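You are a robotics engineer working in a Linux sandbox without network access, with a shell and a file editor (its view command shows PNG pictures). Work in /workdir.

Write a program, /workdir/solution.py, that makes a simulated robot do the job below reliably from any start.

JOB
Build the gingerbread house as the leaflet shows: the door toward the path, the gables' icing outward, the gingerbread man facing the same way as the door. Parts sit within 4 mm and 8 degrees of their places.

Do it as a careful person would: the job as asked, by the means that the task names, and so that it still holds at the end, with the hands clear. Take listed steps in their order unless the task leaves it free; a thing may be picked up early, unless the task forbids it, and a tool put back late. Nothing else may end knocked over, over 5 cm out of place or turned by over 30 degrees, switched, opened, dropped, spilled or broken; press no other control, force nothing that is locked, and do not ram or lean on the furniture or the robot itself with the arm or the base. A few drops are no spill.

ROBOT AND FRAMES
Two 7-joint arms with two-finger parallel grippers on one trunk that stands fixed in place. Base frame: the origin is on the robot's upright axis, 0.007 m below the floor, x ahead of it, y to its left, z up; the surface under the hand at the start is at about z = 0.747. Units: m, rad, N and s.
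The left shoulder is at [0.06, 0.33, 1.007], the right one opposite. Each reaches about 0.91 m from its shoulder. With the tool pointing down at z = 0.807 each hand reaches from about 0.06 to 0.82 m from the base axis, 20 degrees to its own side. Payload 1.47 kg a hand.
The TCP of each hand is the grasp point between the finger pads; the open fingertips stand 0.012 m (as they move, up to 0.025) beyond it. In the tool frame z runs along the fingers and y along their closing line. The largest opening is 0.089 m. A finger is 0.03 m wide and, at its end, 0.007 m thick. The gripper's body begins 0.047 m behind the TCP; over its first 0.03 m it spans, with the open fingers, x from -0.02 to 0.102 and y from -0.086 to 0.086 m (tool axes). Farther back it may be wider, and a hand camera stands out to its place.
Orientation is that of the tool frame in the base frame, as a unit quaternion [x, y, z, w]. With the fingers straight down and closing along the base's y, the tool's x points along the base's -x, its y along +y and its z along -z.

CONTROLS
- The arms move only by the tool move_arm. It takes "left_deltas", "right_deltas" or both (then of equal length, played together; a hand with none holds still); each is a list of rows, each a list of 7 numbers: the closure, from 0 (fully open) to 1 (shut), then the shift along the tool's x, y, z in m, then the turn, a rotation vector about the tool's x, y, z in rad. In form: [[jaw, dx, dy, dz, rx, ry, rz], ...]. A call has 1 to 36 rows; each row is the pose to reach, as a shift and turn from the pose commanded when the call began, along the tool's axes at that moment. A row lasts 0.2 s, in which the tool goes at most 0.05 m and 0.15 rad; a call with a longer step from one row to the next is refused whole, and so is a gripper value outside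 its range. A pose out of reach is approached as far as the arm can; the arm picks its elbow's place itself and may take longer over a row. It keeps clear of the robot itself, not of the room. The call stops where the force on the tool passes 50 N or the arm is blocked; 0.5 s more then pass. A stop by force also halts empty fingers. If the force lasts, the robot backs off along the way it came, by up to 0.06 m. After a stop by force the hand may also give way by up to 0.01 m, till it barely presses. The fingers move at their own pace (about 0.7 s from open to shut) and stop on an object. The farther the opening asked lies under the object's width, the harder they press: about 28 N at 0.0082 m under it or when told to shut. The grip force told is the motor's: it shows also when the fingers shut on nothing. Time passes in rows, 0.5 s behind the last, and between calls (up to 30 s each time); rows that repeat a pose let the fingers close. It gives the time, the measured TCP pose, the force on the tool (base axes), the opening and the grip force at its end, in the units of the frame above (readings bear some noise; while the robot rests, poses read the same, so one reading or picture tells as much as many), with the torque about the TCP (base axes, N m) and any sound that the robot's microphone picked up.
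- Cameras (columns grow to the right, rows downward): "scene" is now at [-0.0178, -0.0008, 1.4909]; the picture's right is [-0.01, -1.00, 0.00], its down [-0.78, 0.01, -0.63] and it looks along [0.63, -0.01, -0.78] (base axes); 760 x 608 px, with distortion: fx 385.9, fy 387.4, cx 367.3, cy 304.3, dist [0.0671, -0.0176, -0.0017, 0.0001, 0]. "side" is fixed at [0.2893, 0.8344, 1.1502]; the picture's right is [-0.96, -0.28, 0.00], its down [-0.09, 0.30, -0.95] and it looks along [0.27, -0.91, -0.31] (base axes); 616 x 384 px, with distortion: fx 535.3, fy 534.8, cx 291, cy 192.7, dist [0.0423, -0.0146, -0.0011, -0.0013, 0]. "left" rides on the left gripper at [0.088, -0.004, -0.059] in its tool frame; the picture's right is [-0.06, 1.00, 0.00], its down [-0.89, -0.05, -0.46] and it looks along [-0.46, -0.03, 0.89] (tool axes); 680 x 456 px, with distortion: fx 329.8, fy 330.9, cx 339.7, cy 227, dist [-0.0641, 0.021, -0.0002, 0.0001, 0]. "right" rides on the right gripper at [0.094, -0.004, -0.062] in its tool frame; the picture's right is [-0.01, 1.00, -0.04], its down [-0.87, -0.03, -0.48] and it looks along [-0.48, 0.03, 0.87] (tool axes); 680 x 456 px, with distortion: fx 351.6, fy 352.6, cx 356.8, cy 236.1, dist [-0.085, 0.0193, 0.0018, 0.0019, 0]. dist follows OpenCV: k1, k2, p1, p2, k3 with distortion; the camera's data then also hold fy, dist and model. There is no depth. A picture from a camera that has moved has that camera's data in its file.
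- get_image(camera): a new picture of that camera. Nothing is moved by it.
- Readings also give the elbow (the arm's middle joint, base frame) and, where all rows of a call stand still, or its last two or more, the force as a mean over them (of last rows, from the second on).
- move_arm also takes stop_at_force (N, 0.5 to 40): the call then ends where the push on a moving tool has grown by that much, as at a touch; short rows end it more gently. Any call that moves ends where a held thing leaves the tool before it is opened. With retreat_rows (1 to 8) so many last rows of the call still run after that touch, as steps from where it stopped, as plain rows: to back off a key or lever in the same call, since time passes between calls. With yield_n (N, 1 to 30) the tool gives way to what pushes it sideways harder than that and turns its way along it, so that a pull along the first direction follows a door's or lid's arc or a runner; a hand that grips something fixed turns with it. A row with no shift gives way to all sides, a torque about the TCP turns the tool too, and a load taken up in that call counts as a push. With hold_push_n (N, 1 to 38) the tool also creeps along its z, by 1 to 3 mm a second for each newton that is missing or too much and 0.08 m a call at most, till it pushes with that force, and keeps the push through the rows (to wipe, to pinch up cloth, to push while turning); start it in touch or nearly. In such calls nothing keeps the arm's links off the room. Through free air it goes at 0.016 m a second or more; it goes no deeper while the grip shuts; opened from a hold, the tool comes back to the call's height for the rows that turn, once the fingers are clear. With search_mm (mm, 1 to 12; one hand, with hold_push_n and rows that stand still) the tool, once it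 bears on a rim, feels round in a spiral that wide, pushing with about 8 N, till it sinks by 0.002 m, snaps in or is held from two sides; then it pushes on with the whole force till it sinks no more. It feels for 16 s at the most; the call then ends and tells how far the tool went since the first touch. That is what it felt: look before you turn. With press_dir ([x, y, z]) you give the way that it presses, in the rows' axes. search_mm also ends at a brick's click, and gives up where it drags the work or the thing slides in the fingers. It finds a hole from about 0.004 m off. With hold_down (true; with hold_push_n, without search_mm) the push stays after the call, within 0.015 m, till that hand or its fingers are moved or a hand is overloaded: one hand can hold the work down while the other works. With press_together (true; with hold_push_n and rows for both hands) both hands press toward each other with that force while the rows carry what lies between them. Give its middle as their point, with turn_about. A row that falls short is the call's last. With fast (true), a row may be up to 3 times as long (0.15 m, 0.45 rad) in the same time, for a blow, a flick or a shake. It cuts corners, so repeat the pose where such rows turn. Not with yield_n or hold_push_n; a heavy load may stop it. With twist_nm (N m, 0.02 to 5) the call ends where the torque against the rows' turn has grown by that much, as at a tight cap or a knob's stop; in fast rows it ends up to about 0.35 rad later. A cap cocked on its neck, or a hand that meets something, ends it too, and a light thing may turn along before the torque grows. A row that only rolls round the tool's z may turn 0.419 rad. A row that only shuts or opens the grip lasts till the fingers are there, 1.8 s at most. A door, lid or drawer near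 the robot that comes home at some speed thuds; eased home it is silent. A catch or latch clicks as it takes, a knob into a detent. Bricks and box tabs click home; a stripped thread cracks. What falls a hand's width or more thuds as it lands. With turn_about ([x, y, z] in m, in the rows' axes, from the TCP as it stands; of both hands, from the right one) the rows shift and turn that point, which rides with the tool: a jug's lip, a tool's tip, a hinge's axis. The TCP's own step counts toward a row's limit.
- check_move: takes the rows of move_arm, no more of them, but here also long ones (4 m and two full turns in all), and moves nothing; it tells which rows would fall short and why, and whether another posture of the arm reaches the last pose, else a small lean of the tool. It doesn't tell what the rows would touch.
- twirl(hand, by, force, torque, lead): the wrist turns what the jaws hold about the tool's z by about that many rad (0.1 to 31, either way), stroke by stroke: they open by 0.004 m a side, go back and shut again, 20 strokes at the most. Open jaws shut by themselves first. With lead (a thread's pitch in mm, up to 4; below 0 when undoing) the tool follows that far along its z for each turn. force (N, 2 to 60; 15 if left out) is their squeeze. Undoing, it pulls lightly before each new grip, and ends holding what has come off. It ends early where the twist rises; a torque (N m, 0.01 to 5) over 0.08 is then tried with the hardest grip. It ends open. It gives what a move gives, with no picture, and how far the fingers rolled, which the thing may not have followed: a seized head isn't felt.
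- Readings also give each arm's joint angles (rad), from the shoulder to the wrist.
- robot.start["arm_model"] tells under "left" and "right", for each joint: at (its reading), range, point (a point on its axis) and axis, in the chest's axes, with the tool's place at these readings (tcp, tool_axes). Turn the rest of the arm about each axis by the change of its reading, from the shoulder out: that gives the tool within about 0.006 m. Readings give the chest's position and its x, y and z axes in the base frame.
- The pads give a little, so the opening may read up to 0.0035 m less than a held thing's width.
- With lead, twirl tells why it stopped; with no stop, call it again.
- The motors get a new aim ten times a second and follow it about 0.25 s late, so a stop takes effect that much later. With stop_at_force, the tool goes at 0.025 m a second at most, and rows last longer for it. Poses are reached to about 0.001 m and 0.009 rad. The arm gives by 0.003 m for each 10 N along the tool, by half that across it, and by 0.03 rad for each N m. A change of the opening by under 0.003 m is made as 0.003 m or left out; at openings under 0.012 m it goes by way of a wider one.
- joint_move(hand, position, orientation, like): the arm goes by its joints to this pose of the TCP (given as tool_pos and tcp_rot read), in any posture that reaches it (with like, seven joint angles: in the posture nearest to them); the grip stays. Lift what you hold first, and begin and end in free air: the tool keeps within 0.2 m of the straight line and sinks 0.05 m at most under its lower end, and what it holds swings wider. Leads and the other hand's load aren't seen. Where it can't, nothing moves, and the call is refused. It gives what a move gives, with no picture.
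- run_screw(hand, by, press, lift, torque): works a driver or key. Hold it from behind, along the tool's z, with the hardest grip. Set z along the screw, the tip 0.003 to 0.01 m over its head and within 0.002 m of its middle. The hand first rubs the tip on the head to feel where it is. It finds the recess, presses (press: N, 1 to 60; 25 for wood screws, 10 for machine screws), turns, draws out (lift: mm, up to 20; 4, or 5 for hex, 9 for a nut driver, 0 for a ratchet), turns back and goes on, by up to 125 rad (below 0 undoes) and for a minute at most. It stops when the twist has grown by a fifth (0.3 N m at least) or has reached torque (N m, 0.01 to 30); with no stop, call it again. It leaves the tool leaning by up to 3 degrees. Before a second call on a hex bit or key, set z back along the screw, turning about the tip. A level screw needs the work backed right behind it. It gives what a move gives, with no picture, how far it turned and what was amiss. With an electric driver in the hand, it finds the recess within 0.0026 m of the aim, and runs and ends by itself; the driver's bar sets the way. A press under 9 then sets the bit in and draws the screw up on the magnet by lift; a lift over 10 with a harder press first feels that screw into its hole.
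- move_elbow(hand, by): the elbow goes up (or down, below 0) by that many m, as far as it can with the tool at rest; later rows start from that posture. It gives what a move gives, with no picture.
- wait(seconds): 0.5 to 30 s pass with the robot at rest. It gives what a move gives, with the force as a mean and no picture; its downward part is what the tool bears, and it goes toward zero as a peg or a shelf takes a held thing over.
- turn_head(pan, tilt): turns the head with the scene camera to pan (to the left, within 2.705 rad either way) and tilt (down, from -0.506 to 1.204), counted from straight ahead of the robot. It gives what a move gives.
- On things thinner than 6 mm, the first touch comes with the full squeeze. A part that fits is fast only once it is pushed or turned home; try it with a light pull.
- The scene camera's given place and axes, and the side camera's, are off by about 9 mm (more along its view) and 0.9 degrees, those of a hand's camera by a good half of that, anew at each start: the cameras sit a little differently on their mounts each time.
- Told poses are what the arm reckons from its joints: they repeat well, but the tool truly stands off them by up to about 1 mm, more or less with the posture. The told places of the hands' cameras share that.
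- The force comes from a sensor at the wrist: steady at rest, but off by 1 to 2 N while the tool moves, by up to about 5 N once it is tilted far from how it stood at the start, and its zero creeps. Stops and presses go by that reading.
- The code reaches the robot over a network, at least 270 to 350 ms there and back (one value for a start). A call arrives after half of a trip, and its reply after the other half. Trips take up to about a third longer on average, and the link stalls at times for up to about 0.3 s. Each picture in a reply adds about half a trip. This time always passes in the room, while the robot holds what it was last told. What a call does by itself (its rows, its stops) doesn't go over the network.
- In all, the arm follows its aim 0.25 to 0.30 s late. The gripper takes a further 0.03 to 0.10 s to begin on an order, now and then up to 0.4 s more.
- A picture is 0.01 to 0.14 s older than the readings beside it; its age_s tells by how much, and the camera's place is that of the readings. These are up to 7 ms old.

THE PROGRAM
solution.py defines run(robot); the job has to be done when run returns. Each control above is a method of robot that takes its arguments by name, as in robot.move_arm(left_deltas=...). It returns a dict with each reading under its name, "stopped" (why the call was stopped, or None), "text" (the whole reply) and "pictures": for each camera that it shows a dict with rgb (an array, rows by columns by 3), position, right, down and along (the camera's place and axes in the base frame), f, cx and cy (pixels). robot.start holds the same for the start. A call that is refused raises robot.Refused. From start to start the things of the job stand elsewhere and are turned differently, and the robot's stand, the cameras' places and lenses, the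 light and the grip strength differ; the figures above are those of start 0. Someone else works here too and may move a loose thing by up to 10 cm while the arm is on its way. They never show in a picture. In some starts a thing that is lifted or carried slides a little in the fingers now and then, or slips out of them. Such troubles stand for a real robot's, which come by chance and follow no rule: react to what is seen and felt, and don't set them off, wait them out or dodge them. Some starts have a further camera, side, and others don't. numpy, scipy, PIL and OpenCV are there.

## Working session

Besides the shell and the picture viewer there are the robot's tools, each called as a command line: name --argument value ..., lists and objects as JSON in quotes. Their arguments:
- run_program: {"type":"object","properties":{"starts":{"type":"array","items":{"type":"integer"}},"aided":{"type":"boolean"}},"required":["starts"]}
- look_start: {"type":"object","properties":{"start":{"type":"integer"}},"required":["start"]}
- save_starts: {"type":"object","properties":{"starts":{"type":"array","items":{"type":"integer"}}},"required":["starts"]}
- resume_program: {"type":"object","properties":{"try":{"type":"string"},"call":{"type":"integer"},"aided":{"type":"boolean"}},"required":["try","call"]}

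Start 0 reads:
time: 0.0
left_tool_pos: [0.3793, 0.2652, 1.0862]
left_tcp_rot: [0.0, 1.0, 0.0, 0.0]
left_wrist_force: [0.0, 0.0, 0.0]
left_ft_torque: [0.0, 0.0, 0.0]
left_width: 0.0889
left_gripper_force: 0.1
left_joint angles: [0.564, -0.539, -0.265, 2.176, -0.136, 1.489, -2.796]
left_elbow: [-0.0232, 0.3989, 1.285]
right_tool_pos: [0.3873, -0.0575, 1.0542]
right_tcp_rot: [0.0, 1.0, 0.0, 0.0]
right_wrist_force: [0.0, 0.0, 0.0]
right_ft_torque: [0.0, 0.0, 0.0]
right_width: 0.0889
right_gripper_force: 0.0
right_joint angles: [0.707, -0.183, -0.01, 1.986, -0.003, 1.337, -2.445]
right_elbow: [0.059, -0.331, 1.3049]
chest position: [0.0001, 0.0, 1.007]
chest axes: [[1.0, 0.0004, 0.0], [-0.0004, 1.0, 0.0], [0.0, 0.0, 1.0]]
head pan, tilt: [-0.01, 0.89]
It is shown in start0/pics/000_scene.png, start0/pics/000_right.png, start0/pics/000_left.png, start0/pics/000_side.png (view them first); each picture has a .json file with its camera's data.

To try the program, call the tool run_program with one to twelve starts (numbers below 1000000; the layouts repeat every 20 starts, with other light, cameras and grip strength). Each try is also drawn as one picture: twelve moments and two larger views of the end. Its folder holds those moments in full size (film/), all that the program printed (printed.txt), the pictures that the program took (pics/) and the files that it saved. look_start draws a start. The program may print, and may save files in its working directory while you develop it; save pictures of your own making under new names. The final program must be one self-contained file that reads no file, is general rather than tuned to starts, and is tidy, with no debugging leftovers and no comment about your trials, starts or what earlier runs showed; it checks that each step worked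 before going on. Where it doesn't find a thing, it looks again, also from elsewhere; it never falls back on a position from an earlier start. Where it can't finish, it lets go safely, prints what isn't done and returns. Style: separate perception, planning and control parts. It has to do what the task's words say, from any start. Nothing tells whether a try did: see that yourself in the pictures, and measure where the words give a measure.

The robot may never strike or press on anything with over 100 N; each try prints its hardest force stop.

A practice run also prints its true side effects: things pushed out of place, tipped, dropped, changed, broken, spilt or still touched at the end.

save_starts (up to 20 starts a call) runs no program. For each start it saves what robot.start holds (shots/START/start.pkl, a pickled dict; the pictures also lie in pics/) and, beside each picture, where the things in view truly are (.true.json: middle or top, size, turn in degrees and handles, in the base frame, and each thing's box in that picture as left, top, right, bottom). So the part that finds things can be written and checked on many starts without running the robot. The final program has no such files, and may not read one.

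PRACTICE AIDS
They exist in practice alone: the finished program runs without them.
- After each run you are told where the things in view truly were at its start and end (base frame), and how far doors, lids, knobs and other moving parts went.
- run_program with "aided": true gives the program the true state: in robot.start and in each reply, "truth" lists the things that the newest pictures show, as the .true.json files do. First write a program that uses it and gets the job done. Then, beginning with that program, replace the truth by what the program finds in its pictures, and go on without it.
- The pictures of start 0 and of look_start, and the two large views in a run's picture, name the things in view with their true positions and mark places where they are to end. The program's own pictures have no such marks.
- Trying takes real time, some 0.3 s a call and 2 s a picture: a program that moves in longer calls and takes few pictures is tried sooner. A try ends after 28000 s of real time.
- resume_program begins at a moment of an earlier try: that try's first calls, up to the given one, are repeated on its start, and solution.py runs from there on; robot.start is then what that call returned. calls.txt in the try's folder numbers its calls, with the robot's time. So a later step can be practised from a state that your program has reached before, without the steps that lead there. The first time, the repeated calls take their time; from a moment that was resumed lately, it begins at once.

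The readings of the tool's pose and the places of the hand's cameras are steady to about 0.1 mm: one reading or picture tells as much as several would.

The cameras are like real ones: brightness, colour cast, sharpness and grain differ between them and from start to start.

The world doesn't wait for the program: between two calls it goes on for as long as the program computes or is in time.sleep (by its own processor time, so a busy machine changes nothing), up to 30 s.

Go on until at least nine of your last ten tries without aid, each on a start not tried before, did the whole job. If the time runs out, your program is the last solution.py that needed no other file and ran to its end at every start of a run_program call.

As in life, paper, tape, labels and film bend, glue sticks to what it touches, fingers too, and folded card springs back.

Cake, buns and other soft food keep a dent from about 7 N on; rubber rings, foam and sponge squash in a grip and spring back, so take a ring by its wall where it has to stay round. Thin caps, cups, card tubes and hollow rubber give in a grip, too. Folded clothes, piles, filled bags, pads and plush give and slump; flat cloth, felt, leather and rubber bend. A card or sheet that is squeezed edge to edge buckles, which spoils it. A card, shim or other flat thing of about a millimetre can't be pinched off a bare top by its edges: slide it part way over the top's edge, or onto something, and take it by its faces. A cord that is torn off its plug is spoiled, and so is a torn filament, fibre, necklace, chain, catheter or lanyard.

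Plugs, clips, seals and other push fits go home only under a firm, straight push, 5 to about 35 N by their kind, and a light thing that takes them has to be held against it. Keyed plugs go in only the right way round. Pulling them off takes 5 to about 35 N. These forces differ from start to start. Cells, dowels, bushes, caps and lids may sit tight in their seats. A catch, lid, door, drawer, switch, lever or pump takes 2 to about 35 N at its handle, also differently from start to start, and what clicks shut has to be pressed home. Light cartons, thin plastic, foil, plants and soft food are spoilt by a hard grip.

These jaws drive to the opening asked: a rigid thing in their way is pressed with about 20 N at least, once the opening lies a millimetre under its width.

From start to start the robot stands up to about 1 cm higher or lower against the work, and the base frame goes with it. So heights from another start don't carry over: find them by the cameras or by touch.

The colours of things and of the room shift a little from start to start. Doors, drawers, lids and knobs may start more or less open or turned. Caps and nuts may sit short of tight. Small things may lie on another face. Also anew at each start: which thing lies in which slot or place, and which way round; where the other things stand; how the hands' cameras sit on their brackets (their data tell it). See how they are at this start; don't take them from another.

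```bash
cd /workdir; ls -laR . | head -50; cat start0/pics/*.json; nproc; free -g
```

```text
.:
total 16
drwxr-xr-x  4 agent agent 4096 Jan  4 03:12 .
drwxr-xr-x 22 root  root  4096 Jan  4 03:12 ..
drwxr-xr-x  2 agent agent 4096 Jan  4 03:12 pics
drwxr-xr-x  3 agent agent 4096 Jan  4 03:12 start0

./pics:
total 8
drwxr-xr-x 2 agent agent 4096 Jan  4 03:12 .
drwxr-xr-x 4 agent agent 4096 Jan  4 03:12 ..

./start0:
total 12
drwxr-xr-x 3 agent agent 4096 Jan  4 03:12 .
drwxr-xr-x 4 agent agent 4096 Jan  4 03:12 ..
drwxr-xr-x 2 agent agent 4096 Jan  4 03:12 pics

./start0/pics:
total 1608
drwxr-xr-x 2 agent agent   4096 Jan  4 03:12 .
drwxr-xr-x 3 agent agent   4096 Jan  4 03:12 ..
-rw-r--r-- 1 agent agent    274 Jan  1  1970 000_left.json
-rw-r--r-- 1 agent agent 388113 Jan  1  1970 000_left.png
-rw-r--r-- 1 agent agent    274 Jan  1  1970 000_right.json
-rw-r--r-- 1 agent agent 375675 Jan  1  1970 000_right.png
-rw-r--r-- 1 agent agent    275 Jan  1  1970 000_scene.json
-rw-r--r-- 1 agent agent 521186 Jan  1  1970 000_scene.png
-rw-r--r-- 1 agent agent    279 Jan  1  1970 000_side.json
-rw-r--r-- 1 agent agent 331007 Jan  1  1970 000_side.png
{"position": [0.2916, 0.2614, 1.146], "right": [0.0591, 0.9982, 0.0013], "down": [0.8853, -0.053, 0.462], "along": [0.4613, -0.0262, -0.8869], "f": 329.8, "cx": 339.7, "cy": 227.0, "fy": 330.9, "dist": [-0.0641, 0.021, -0.0002, 0.0001, 0], "model": "radial", "age_s": 0.049}{"position": [0.293, -0.0602, 1.1159], "right": [0.0075, 0.9991, 0.042], "down": [0.8748, -0.0269, 0.4837], "along": [0.4844, 0.0331, -0.8742], "f": 351.6, "cx": 356.8, "cy": 236.1, "fy": 352.6, "dist": [-0.085, 0.0193, 0.0018, 0.0019, 0], "model": "radial", "age_s": 0.047}{"position": [-0.0178, -0.0008, 1.4909], "right": [-0.0099, -1.0, 0.0], "down": [-0.777, 0.0077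, -0.6294], "along": [0.6294, -0.0062, -0.777], "f": 385.9, "cx": 367.3, "cy": 304.3, "fy": 387.4, "dist": [0.0671, -0.0176, -0.0017, 0.0001, 0], "model": "radial", "age_s": 0.046}{"position": [0.2893, 0.8344, 1.1502], "right": [-0.9592, -0.2828, 0.0], "down": [-0.0879, 0.2981, -0.9505], "along": [0.2688, -0.9117, -0.3108], "f": 535.3, "cx": 291.0, "cy": 192.7, "fy": 534.8, "dist": [0.0423, -0.0146, -0.0011, -0.0013, 0], "model": "radial", "age_s": 0.047}2
               total        used        free      shared  buff/cache   available
Mem:               3           0           3           0           0           3
Swap:              0           0           0
```

View /workdir/start0/pics/000_scene.png

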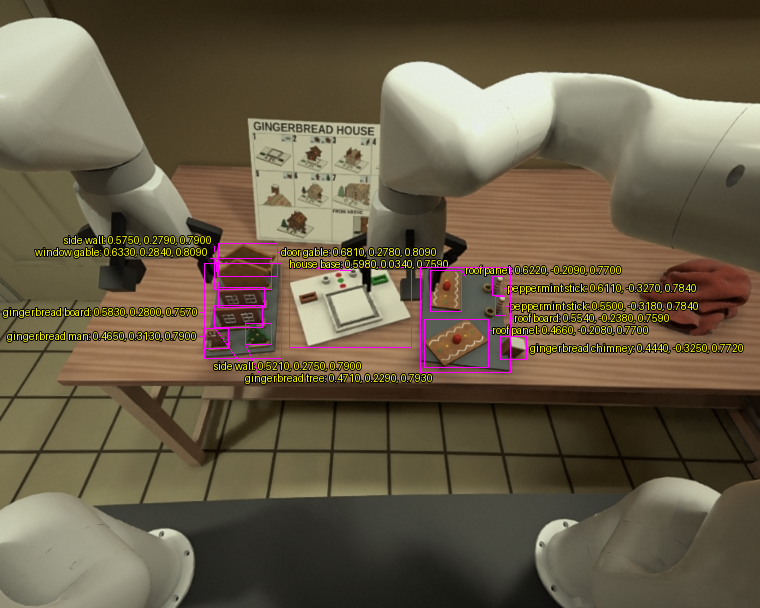

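View /workdir/start0/pics/000_right.png

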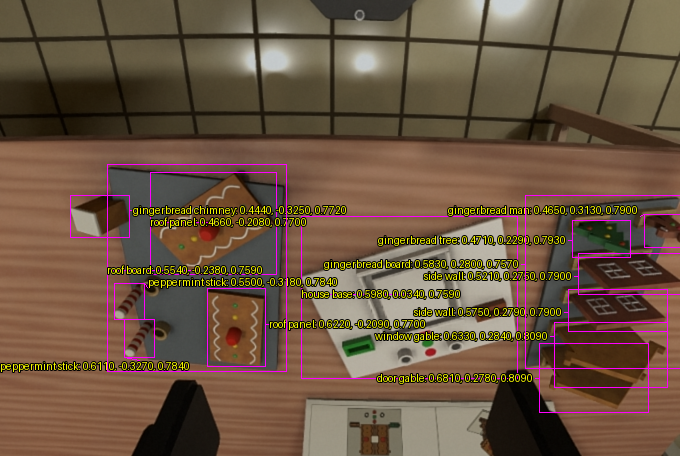

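View /workdir/start0/pics/000_left.png

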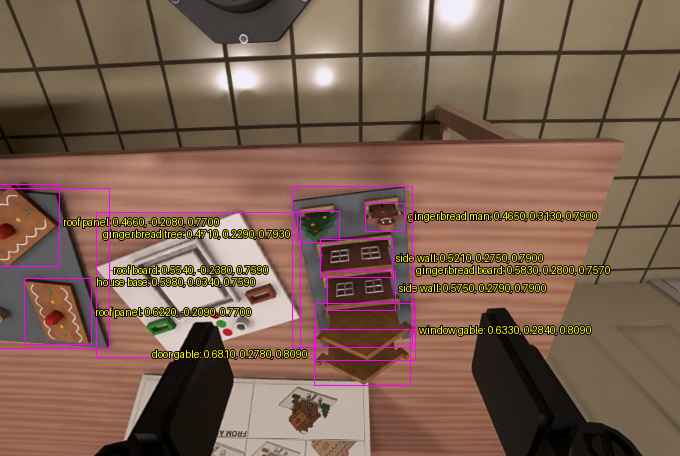

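View /workdir/start0/pics/000_side.png

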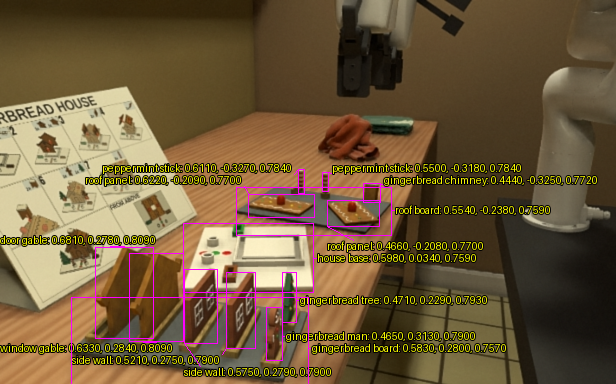

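save_starts --starts '[0,1,2,3,4,5,6,7,8,9,10,11,12,13,14,15,16,17,18,19]'

```text
shots/0: start.pkl, pics/000_scene.true.json, pics/000_right.true.json, pics/000_left.true.json, pics/000_side.true.json
shots/1: start.pkl, pics/000_scene.true.json, pics/000_right.true.json, pics/000_left.true.json, pics/000_side.true.json
shots/2: start.pkl, pics/000_scene.true.json, pics/000_right.true.json, pics/000_left.true.json, pics/000_side.true.json
shots/3: start.pkl, pics/000_scene.true.json, pics/000_right.true.json, pics/000_left.true.json, pics/000_side.true.json
shots/4: start.pkl, pics/000_scene.true.json, pics/000_right.true.json, pics/000_left.true.json, pics/000_side.true.json
shots/5: start.pkl, pics/000_scene.true.json, pics/000_right.true.json, pics/000_left.true.json, pics/000_side.true.json
shots/6: start.pkl, pics/000_scene.true.json, pics/000_right.true.json, pics/000_left.true.json, pics/000_side.true.json
shots/7: start.pkl, pics/000_scene.true.json, pics/000_right.true.json, pics/000_left.true.json, pics/000_side.true.json
shots/8: start.pkl, pics/000_scene.true.json, pics/000_right.true.json, pics/000_left.true.json, pics/000_side.true.json
shots/9: start.pkl, pics/000_scene.true.json, pics/000_right.true.json, pics/000_left.true.json, pics/000_side.true.json
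shots/10: start.pkl, pics/000_scene.true.json, pics/000_right.true.json, pics/000_left.true.json, pics/000_side.true.json
shots/11: start.pkl, pics/000_scene.true.json, pics/000_right.true.json, pics/000_left.true.json, pics/000_side.true.json
shots/12: start.pkl, pics/000_scene.true.json, pics/000_right.true.json, pics/000_left.true.json, pics/000_side.true.json
shots/13: start.pkl, pics/000_scene.true.json, pics/000_right.true.json, pics/000_left.true.json, pics/000_side.true.json
shots/14: start.pkl, pics/000_scene.true.json, pics/000_right.true.json, pics/000_left.true.json, pics/000_side.true.json
shots/15: start.pkl, pics/000_scene.true.json, pics/000_right.true.json, pics/000_left.true.json, pics/000_side.true.json
shots/16: start.pkl, pics/000_scene.true.json, pics/000_right.true.json, pics/000_left.true.json, pics/000_side.true.json
shots/17: start.pkl, pics/000_scene.true.json, pics/000_right.true.json, pics/000_left.true.json, pics/000_side.true.json
shots/18: start.pkl, pics/000_scene.true.json, pics/000_right.true.json, pics/000_left.true.json, pics/000_side.true.json
shots/19: start.pkl, pics/000_scene.true.json, pics/000_right.true.json, pics/000_left.true.json, pics/000_side.true.json
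```

```bash
cd /workdir; ls -R shots/0 shots/1; cat shots/0/pics/000_scene.true.json; echo; python3 -c "
import pickle
d=pickle.load(open('shots/0/start.pkl','rb'))
for k,v in d.items():
    if k=='pictures':
        for c,p in v.items(): print(c,{a:(b if a!='rgb' else b.shape) for a,b in p.items()})
    else: print(k,':',v)
"; python3 -c "import cv2,scipy,numpy,sys;print(cv2.__version__,scipy.__version__,numpy.__version__,sys.version)"; pip list 2>/dev/null
```

```text
shots/0:
pics
start.pkl

shots/0/pics:
000_left.json
000_left.png
000_left.true.json
000_right.json
000_right.png
000_right.true.json
000_scene.json
000_scene.png
000_scene.true.json
000_side.json
000_side.png
000_side.true.json

shots/1:
pics
start.pkl

shots/1/pics:
000_left.json
000_left.png
000_left.true.json
000_right.json
000_right.png
000_right.true.json
000_scene.json
000_scene.png
000_scene.true.json
000_side.json
000_side.png
000_side.true.json
{"time_s": 0.0, "things": [{"name": "house base", "centre": [0.598, 0.034, 0.759], "size": [0.25, 0.2, 0.024], "yaw": 108.0, "tilt": 0, "foot_top_z": [0.747, 0.771], "box": [289, 267, 411, 347]}, {"name": "door gable", "centre": [0.681, 0.278, 0.809], "size": [0.14, 0.008, 0.105], "yaw": 93.0, "tilt": 0, "foot_top_z": [0.756, 0.861], "box": [218, 243, 277, 276]}, {"name": "window gable", "centre": [0.633, 0.284, 0.809], "size": [0.14, 0.008, 0.105], "yaw": 94.0, "tilt": 0, "foot_top_z": [0.756, 0.861], "box": [214, 258, 271, 289]}, {"name": "side wall", "centre": [0.521, 0.275, 0.79], "size": [0.088, 0.008, 0.068], "yaw": -86.0, "tilt": 0, "foot_top_z": [0.756, 0.824], "box": [214, 305, 262, 327]}, {"name": "roof panel", "centre": [0.466, -0.208, 0.77], "size": [0.071, 0.124, 0.027], "yaw": -150.0, "tilt": 0, "foot_top_z": [0.756, 0.783], "box": [424, 319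, 488, 367]}, {"name": "side wall", "centre": [0.575, 0.279, 0.79], "size": [0.088, 0.008, 0.068], "yaw": 94.0, "tilt": 0, "foot_top_z": [0.756, 0.824], "box": [218, 287, 264, 307]}, {"name": "roof panel", "centre": [0.622, -0.209, 0.77], "size": [0.071, 0.124, 0.027], "yaw": -101.0, "tilt": 0, "foot_top_z": [0.756, 0.783], "box": [430, 270, 461, 311]}, {"name": "gingerbread chimney", "centre": [0.444, -0.325, 0.772], "size": [0.033, 0.027, 0.041], "yaw": 85.0, "tilt": 18, "foot_top_z": [0.747, 0.796], "box": [500, 336, 526, 359]}, {"name": "gingerbread tree", "centre": [0.471, 0.229, 0.793], "size": [0.054, 0.008, 0.074], "yaw": -86.0, "tilt": 0, "foot_top_z": [0.756, 0.83], "box": [245, 323, 271, 344]}, {"name": "gingerbread man", "centre": [0.465, 0.313, 0.79], "size": [0.048, 0.008, 0.068], "yaw": -86.0, "tilt": 0, "foot_top_z": [0.756, 0.824], "box": [203, 328, 228, 348]}, {"name": "peppermint stick", "centre": [0.55, -0.318, 0.784], "size": [0.012, 0.012, 0.055], "yaw": 152.0, "tilt": 0, "foot_top_z": [0.756, 0.811], "box": [495, 296, 505, 315]}, {"name": "peppermint stick", "centre": [0.611, -0.327, 0.784], "size": [0.012, 0.012, 0.055], "yaw": -2.0, "tilt": 0, "foot_top_z": [0.756, 0.811], "box": [492, 276, 503, 295]}, {"name": "roof board", "centre": [0.554, -0.238, 0.759], "size": [0.19, 0.29, 0.023], "yaw": -98.0, "tilt": 0, "foot_top_z": [0.747, 0.77], "box": [420, 267, 510, 372]}, {"name": "gingerbread board", "centre": [0.583, 0.28, 0.757], "size": [0.15, 0.27, 0.02], "yaw": -86.0, "tilt": 0, "foot_top_z": [0.747, 0.767], "box": [204, 263, 281, 358]}]}
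stopped : None
text : time: 0.0
left_tool_pos: [0.3793, 0.2652, 1.0862]
left_tcp_rot: [0.0, 1.0, 0.0, 0.0]
left_wrist_force: [0.0, 0.0, 0.0]
left_ft_torque: [0.0, 0.0, 0.0]
left_width: 0.0889
left_gripper_force: 0.1
left_joint angles: [0.564, -0.539, -0.265, 2.176, -0.136, 1.489, -2.796]
left_elbow: [-0.0232, 0.3989, 1.285]
right_tool_pos: [0.3873, -0.0575, 1.0542]
right_tcp_rot: [0.0, 1.0, 0.0, 0.0]
right_wrist_force: [0.0, 0.0, 0.0]
right_ft_torque: [0.0, 0.0, 0.0]
right_width: 0.0889
right_gripper_force: 0.0
right_joint angles: [0.707, -0.183, -0.01, 1.986, -0.003, 1.337, -2.445]
right_elbow: [0.059, -0.331, 1.3049]
chest position: [0.0001, 0.0, 1.007]
chest axes: [[1.0, 0.0004, 0.0], [-0.0004, 1.0, 0.0], [0.0, 0.0, 1.0]]
head pan, tilt: [-0.01, 0.89]
time : 0.0
left_tool_pos : [0.3793, 0.2652, 1.0862]
left_tcp_rot : [0.0, 1.0, 0.0, 0.0]
left_wrist_force : [0.0, 0.0, 0.0]
left_ft_torque : [0.0, 0.0, 0.0]
left_width : 0.0889
left_gripper_force : 0.1
left_joint angles : [0.564, -0.539, -0.265, 2.176, -0.136, 1.489, -2.796]
left_elbow : [-0.0232, 0.3989, 1.285]
right_tool_pos : [0.3873, -0.0575, 1.0542]
right_tcp_rot : [0.0, 1.0, 0.0, 0.0]
right_wrist_force : [0.0, 0.0, 0.0]
right_ft_torque : [0.0, 0.0, 0.0]
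right_width : 0.0889
right_gripper_force : 0.0
right_joint angles : [0.707, -0.183, -0.01, 1.986, -0.003, 1.337, -2.445]
right_elbow : [0.059, -0.331, 1.3049]
chest position : [0.0001, 0.0, 1.007]
chest axes : [[1.0, 0.0004, 0.0], [-0.0004, 1.0, 0.0], [0.0, 0.0, 1.0]]
head pan, tilt : [-0.01, 0.89]
scene {'position': array([-1.7800e-02, -8.0000e-04,  1.4909e+00]), 'right': array([-0.0099, -1.    ,  0.    ]), 'down': array([-0.777 ,  0.0077, -0.6294]), 'along': array([ 0.6294, -0.0062, -0.777 ]), 'f': 385.9, 'cx': 367.3, 'cy': 304.3, 'fy': 387.4, 'dist': array([ 0.0671, -0.0176, -0.0017,  0.0001,  0.    ]), 'model': 'radial', 'age_s': 0.046, 'rgb': (608, 760, 3)}
right {'position': array([ 0.293 , -0.0602,  1.1159]), 'right': array([0.0075, 0.9991, 0.042 ]), 'down': array([ 0.8748, -0.0269,  0.4837]), 'along': array([ 0.4844,  0.0331, -0.8742]), 'f': 351.6, 'cx': 356.8, 'cy': 236.1, 'fy': 352.6, 'dist': array([-0.085 ,  0.0193,  0.0018,  0.0019,  0.    ]), 'model': 'radial', 'age_s': 0.047, 'rgb': (456, 680, 3)}
left {'position': array([0.2916, 0.2614, 1.146 ]), 'right': array([0.0591, 0.9982, 0.0013]), 'down': array([ 0.8853, -0.053 ,  0.462 ]), 'along': array([ 0.4613, -0.0262, -0.8869]), 'f': 329.8, 'cx': 339.7, 'cy': 227.0, 'fy': 330.9, 'dist': array([-0.0641,  0.021 , -0.0002,  0.0001,  0.    ]), 'model': 'radial', 'age_s': 0.049, 'rgb': (456, 680, 3)}
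side {'position': array([0.2893, 0.8344, 1.1502]), 'right': array([-0.9592, -0.2828,  0.    ]), 'down': array([-0.0879,  0.2981, -0.9505]), 'along': array([ 0.2688, -0.9117, -0.3108]), 'f': 535.3, 'cx': 291.0, 'cy': 192.7, 'fy': 534.8, 'dist': array([ 0.0423, -0.0146, -0.0011, -0.0013,  0.    ]), 'model': 'radial', 'age_s': 0.047, 'rgb': (384, 616, 3)}
arm_model : {'left': {'at': [0.56374, -0.53861, -0.26546, 2.1766, -0.13579, 1.48824, -2.79549], 'range': [[-3.05433, 3.05433], [-2.02458, 2.05949], [-3.05433, 3.05433], [-0.05236, 3.15905], [-3.05433, 3.05433], [-1.65806, 3.10669], [-3.05433, 3.05433]], 'point': [[0.06, 0.33, 0.0], [0.06, 0.33, 0.0], [-0.067, 0.4103, 0.2515], [-0.0229, 0.3987, 0.2775], [0.3077, 0.2908, 0.326], [0.3077, 0.2908, 0.326], [0.3793, 0.265, 0.229]], 'axis': [[0.0, 0.0, -1.0], [0.5344, 0.8453, 0.0], [0.4335, -0.2741, -0.8585], [0.3253, 0.936, -0.1345], [-0.9377, 0.3377, 0.0819], [0.3389, 0.9408, 0.0004], [-0.0006, -0.0002, 1.0]], 'slides': [False, False, False, False, False, False, False], 'tcp': [0.3794, 0.2651, 0.0792], 'tool_axes': [[-1.0, -0.0005, -0.0006], [-0.0005, 1.0, 0.0002], [0.0006, 0.0002, -1.0]]}, 'right': {'at': [0.70651, -0.18239, -0.011, 1.98688, -0.00262, 1.33675, -2.44556], 'range': [[-3.05433, 3.05433], [-2.02458, 2.05949], [-3.05433, 3.05433], [-0.05236, 3.15905], [-3.05433, 3.05433], [-1.65806, 3.10669], [-3.05433, 3.05433]], 'point': [[0.06, -0.33, 0.0], [0.06, -0.33, 0.0], [0.0196, -0.3645, 0.2881], [0.0592, -0.3314, 0.2977], [0.3287, -0.1064, 0.2938], [0.3287, -0.1064, 0.2938], [0.3871, -0.0576, 0.1968]], 'axis': [[0.0, 0.0, 1.0], [-0.6492, 0.7606, 0.0], [-0.138, -0.1178, 0.9834], [-0.641, 0.7676, 0.002], [0.7464, 0.6239, -0.2315], [-0.6415, 0.7672, -0.0006], [0.0008, -0.0002, -1.0]], 'slides': [False, False, False, False,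 False, False, False], 'tcp': [0.3872, -0.0577, 0.047], 'tool_axes': [[-1.0, -0.0004, -0.0008], [-0.0004, 1.0, -0.0002], [0.0008, -0.0002, -1.0]]}}
4.12.0 1.16.1 2.3.5 3.13.15 (main, Aug  5 2026, 12:25:43) [GCC 15.3.0]
```

```bash
cd /workdir; python3 -c "
from PIL import Image
W=Image.new('RGB',(4*500,5*300))
for s in range(20):
    im=Image.open(f'shots/{s}/pics/000_scene.png').crop((130,100,630,400))
    W.paste(im,((s%4)*500,(s//4)*300))
W.save('pics/all_scene.png')
"
```

```text
(no output)
```

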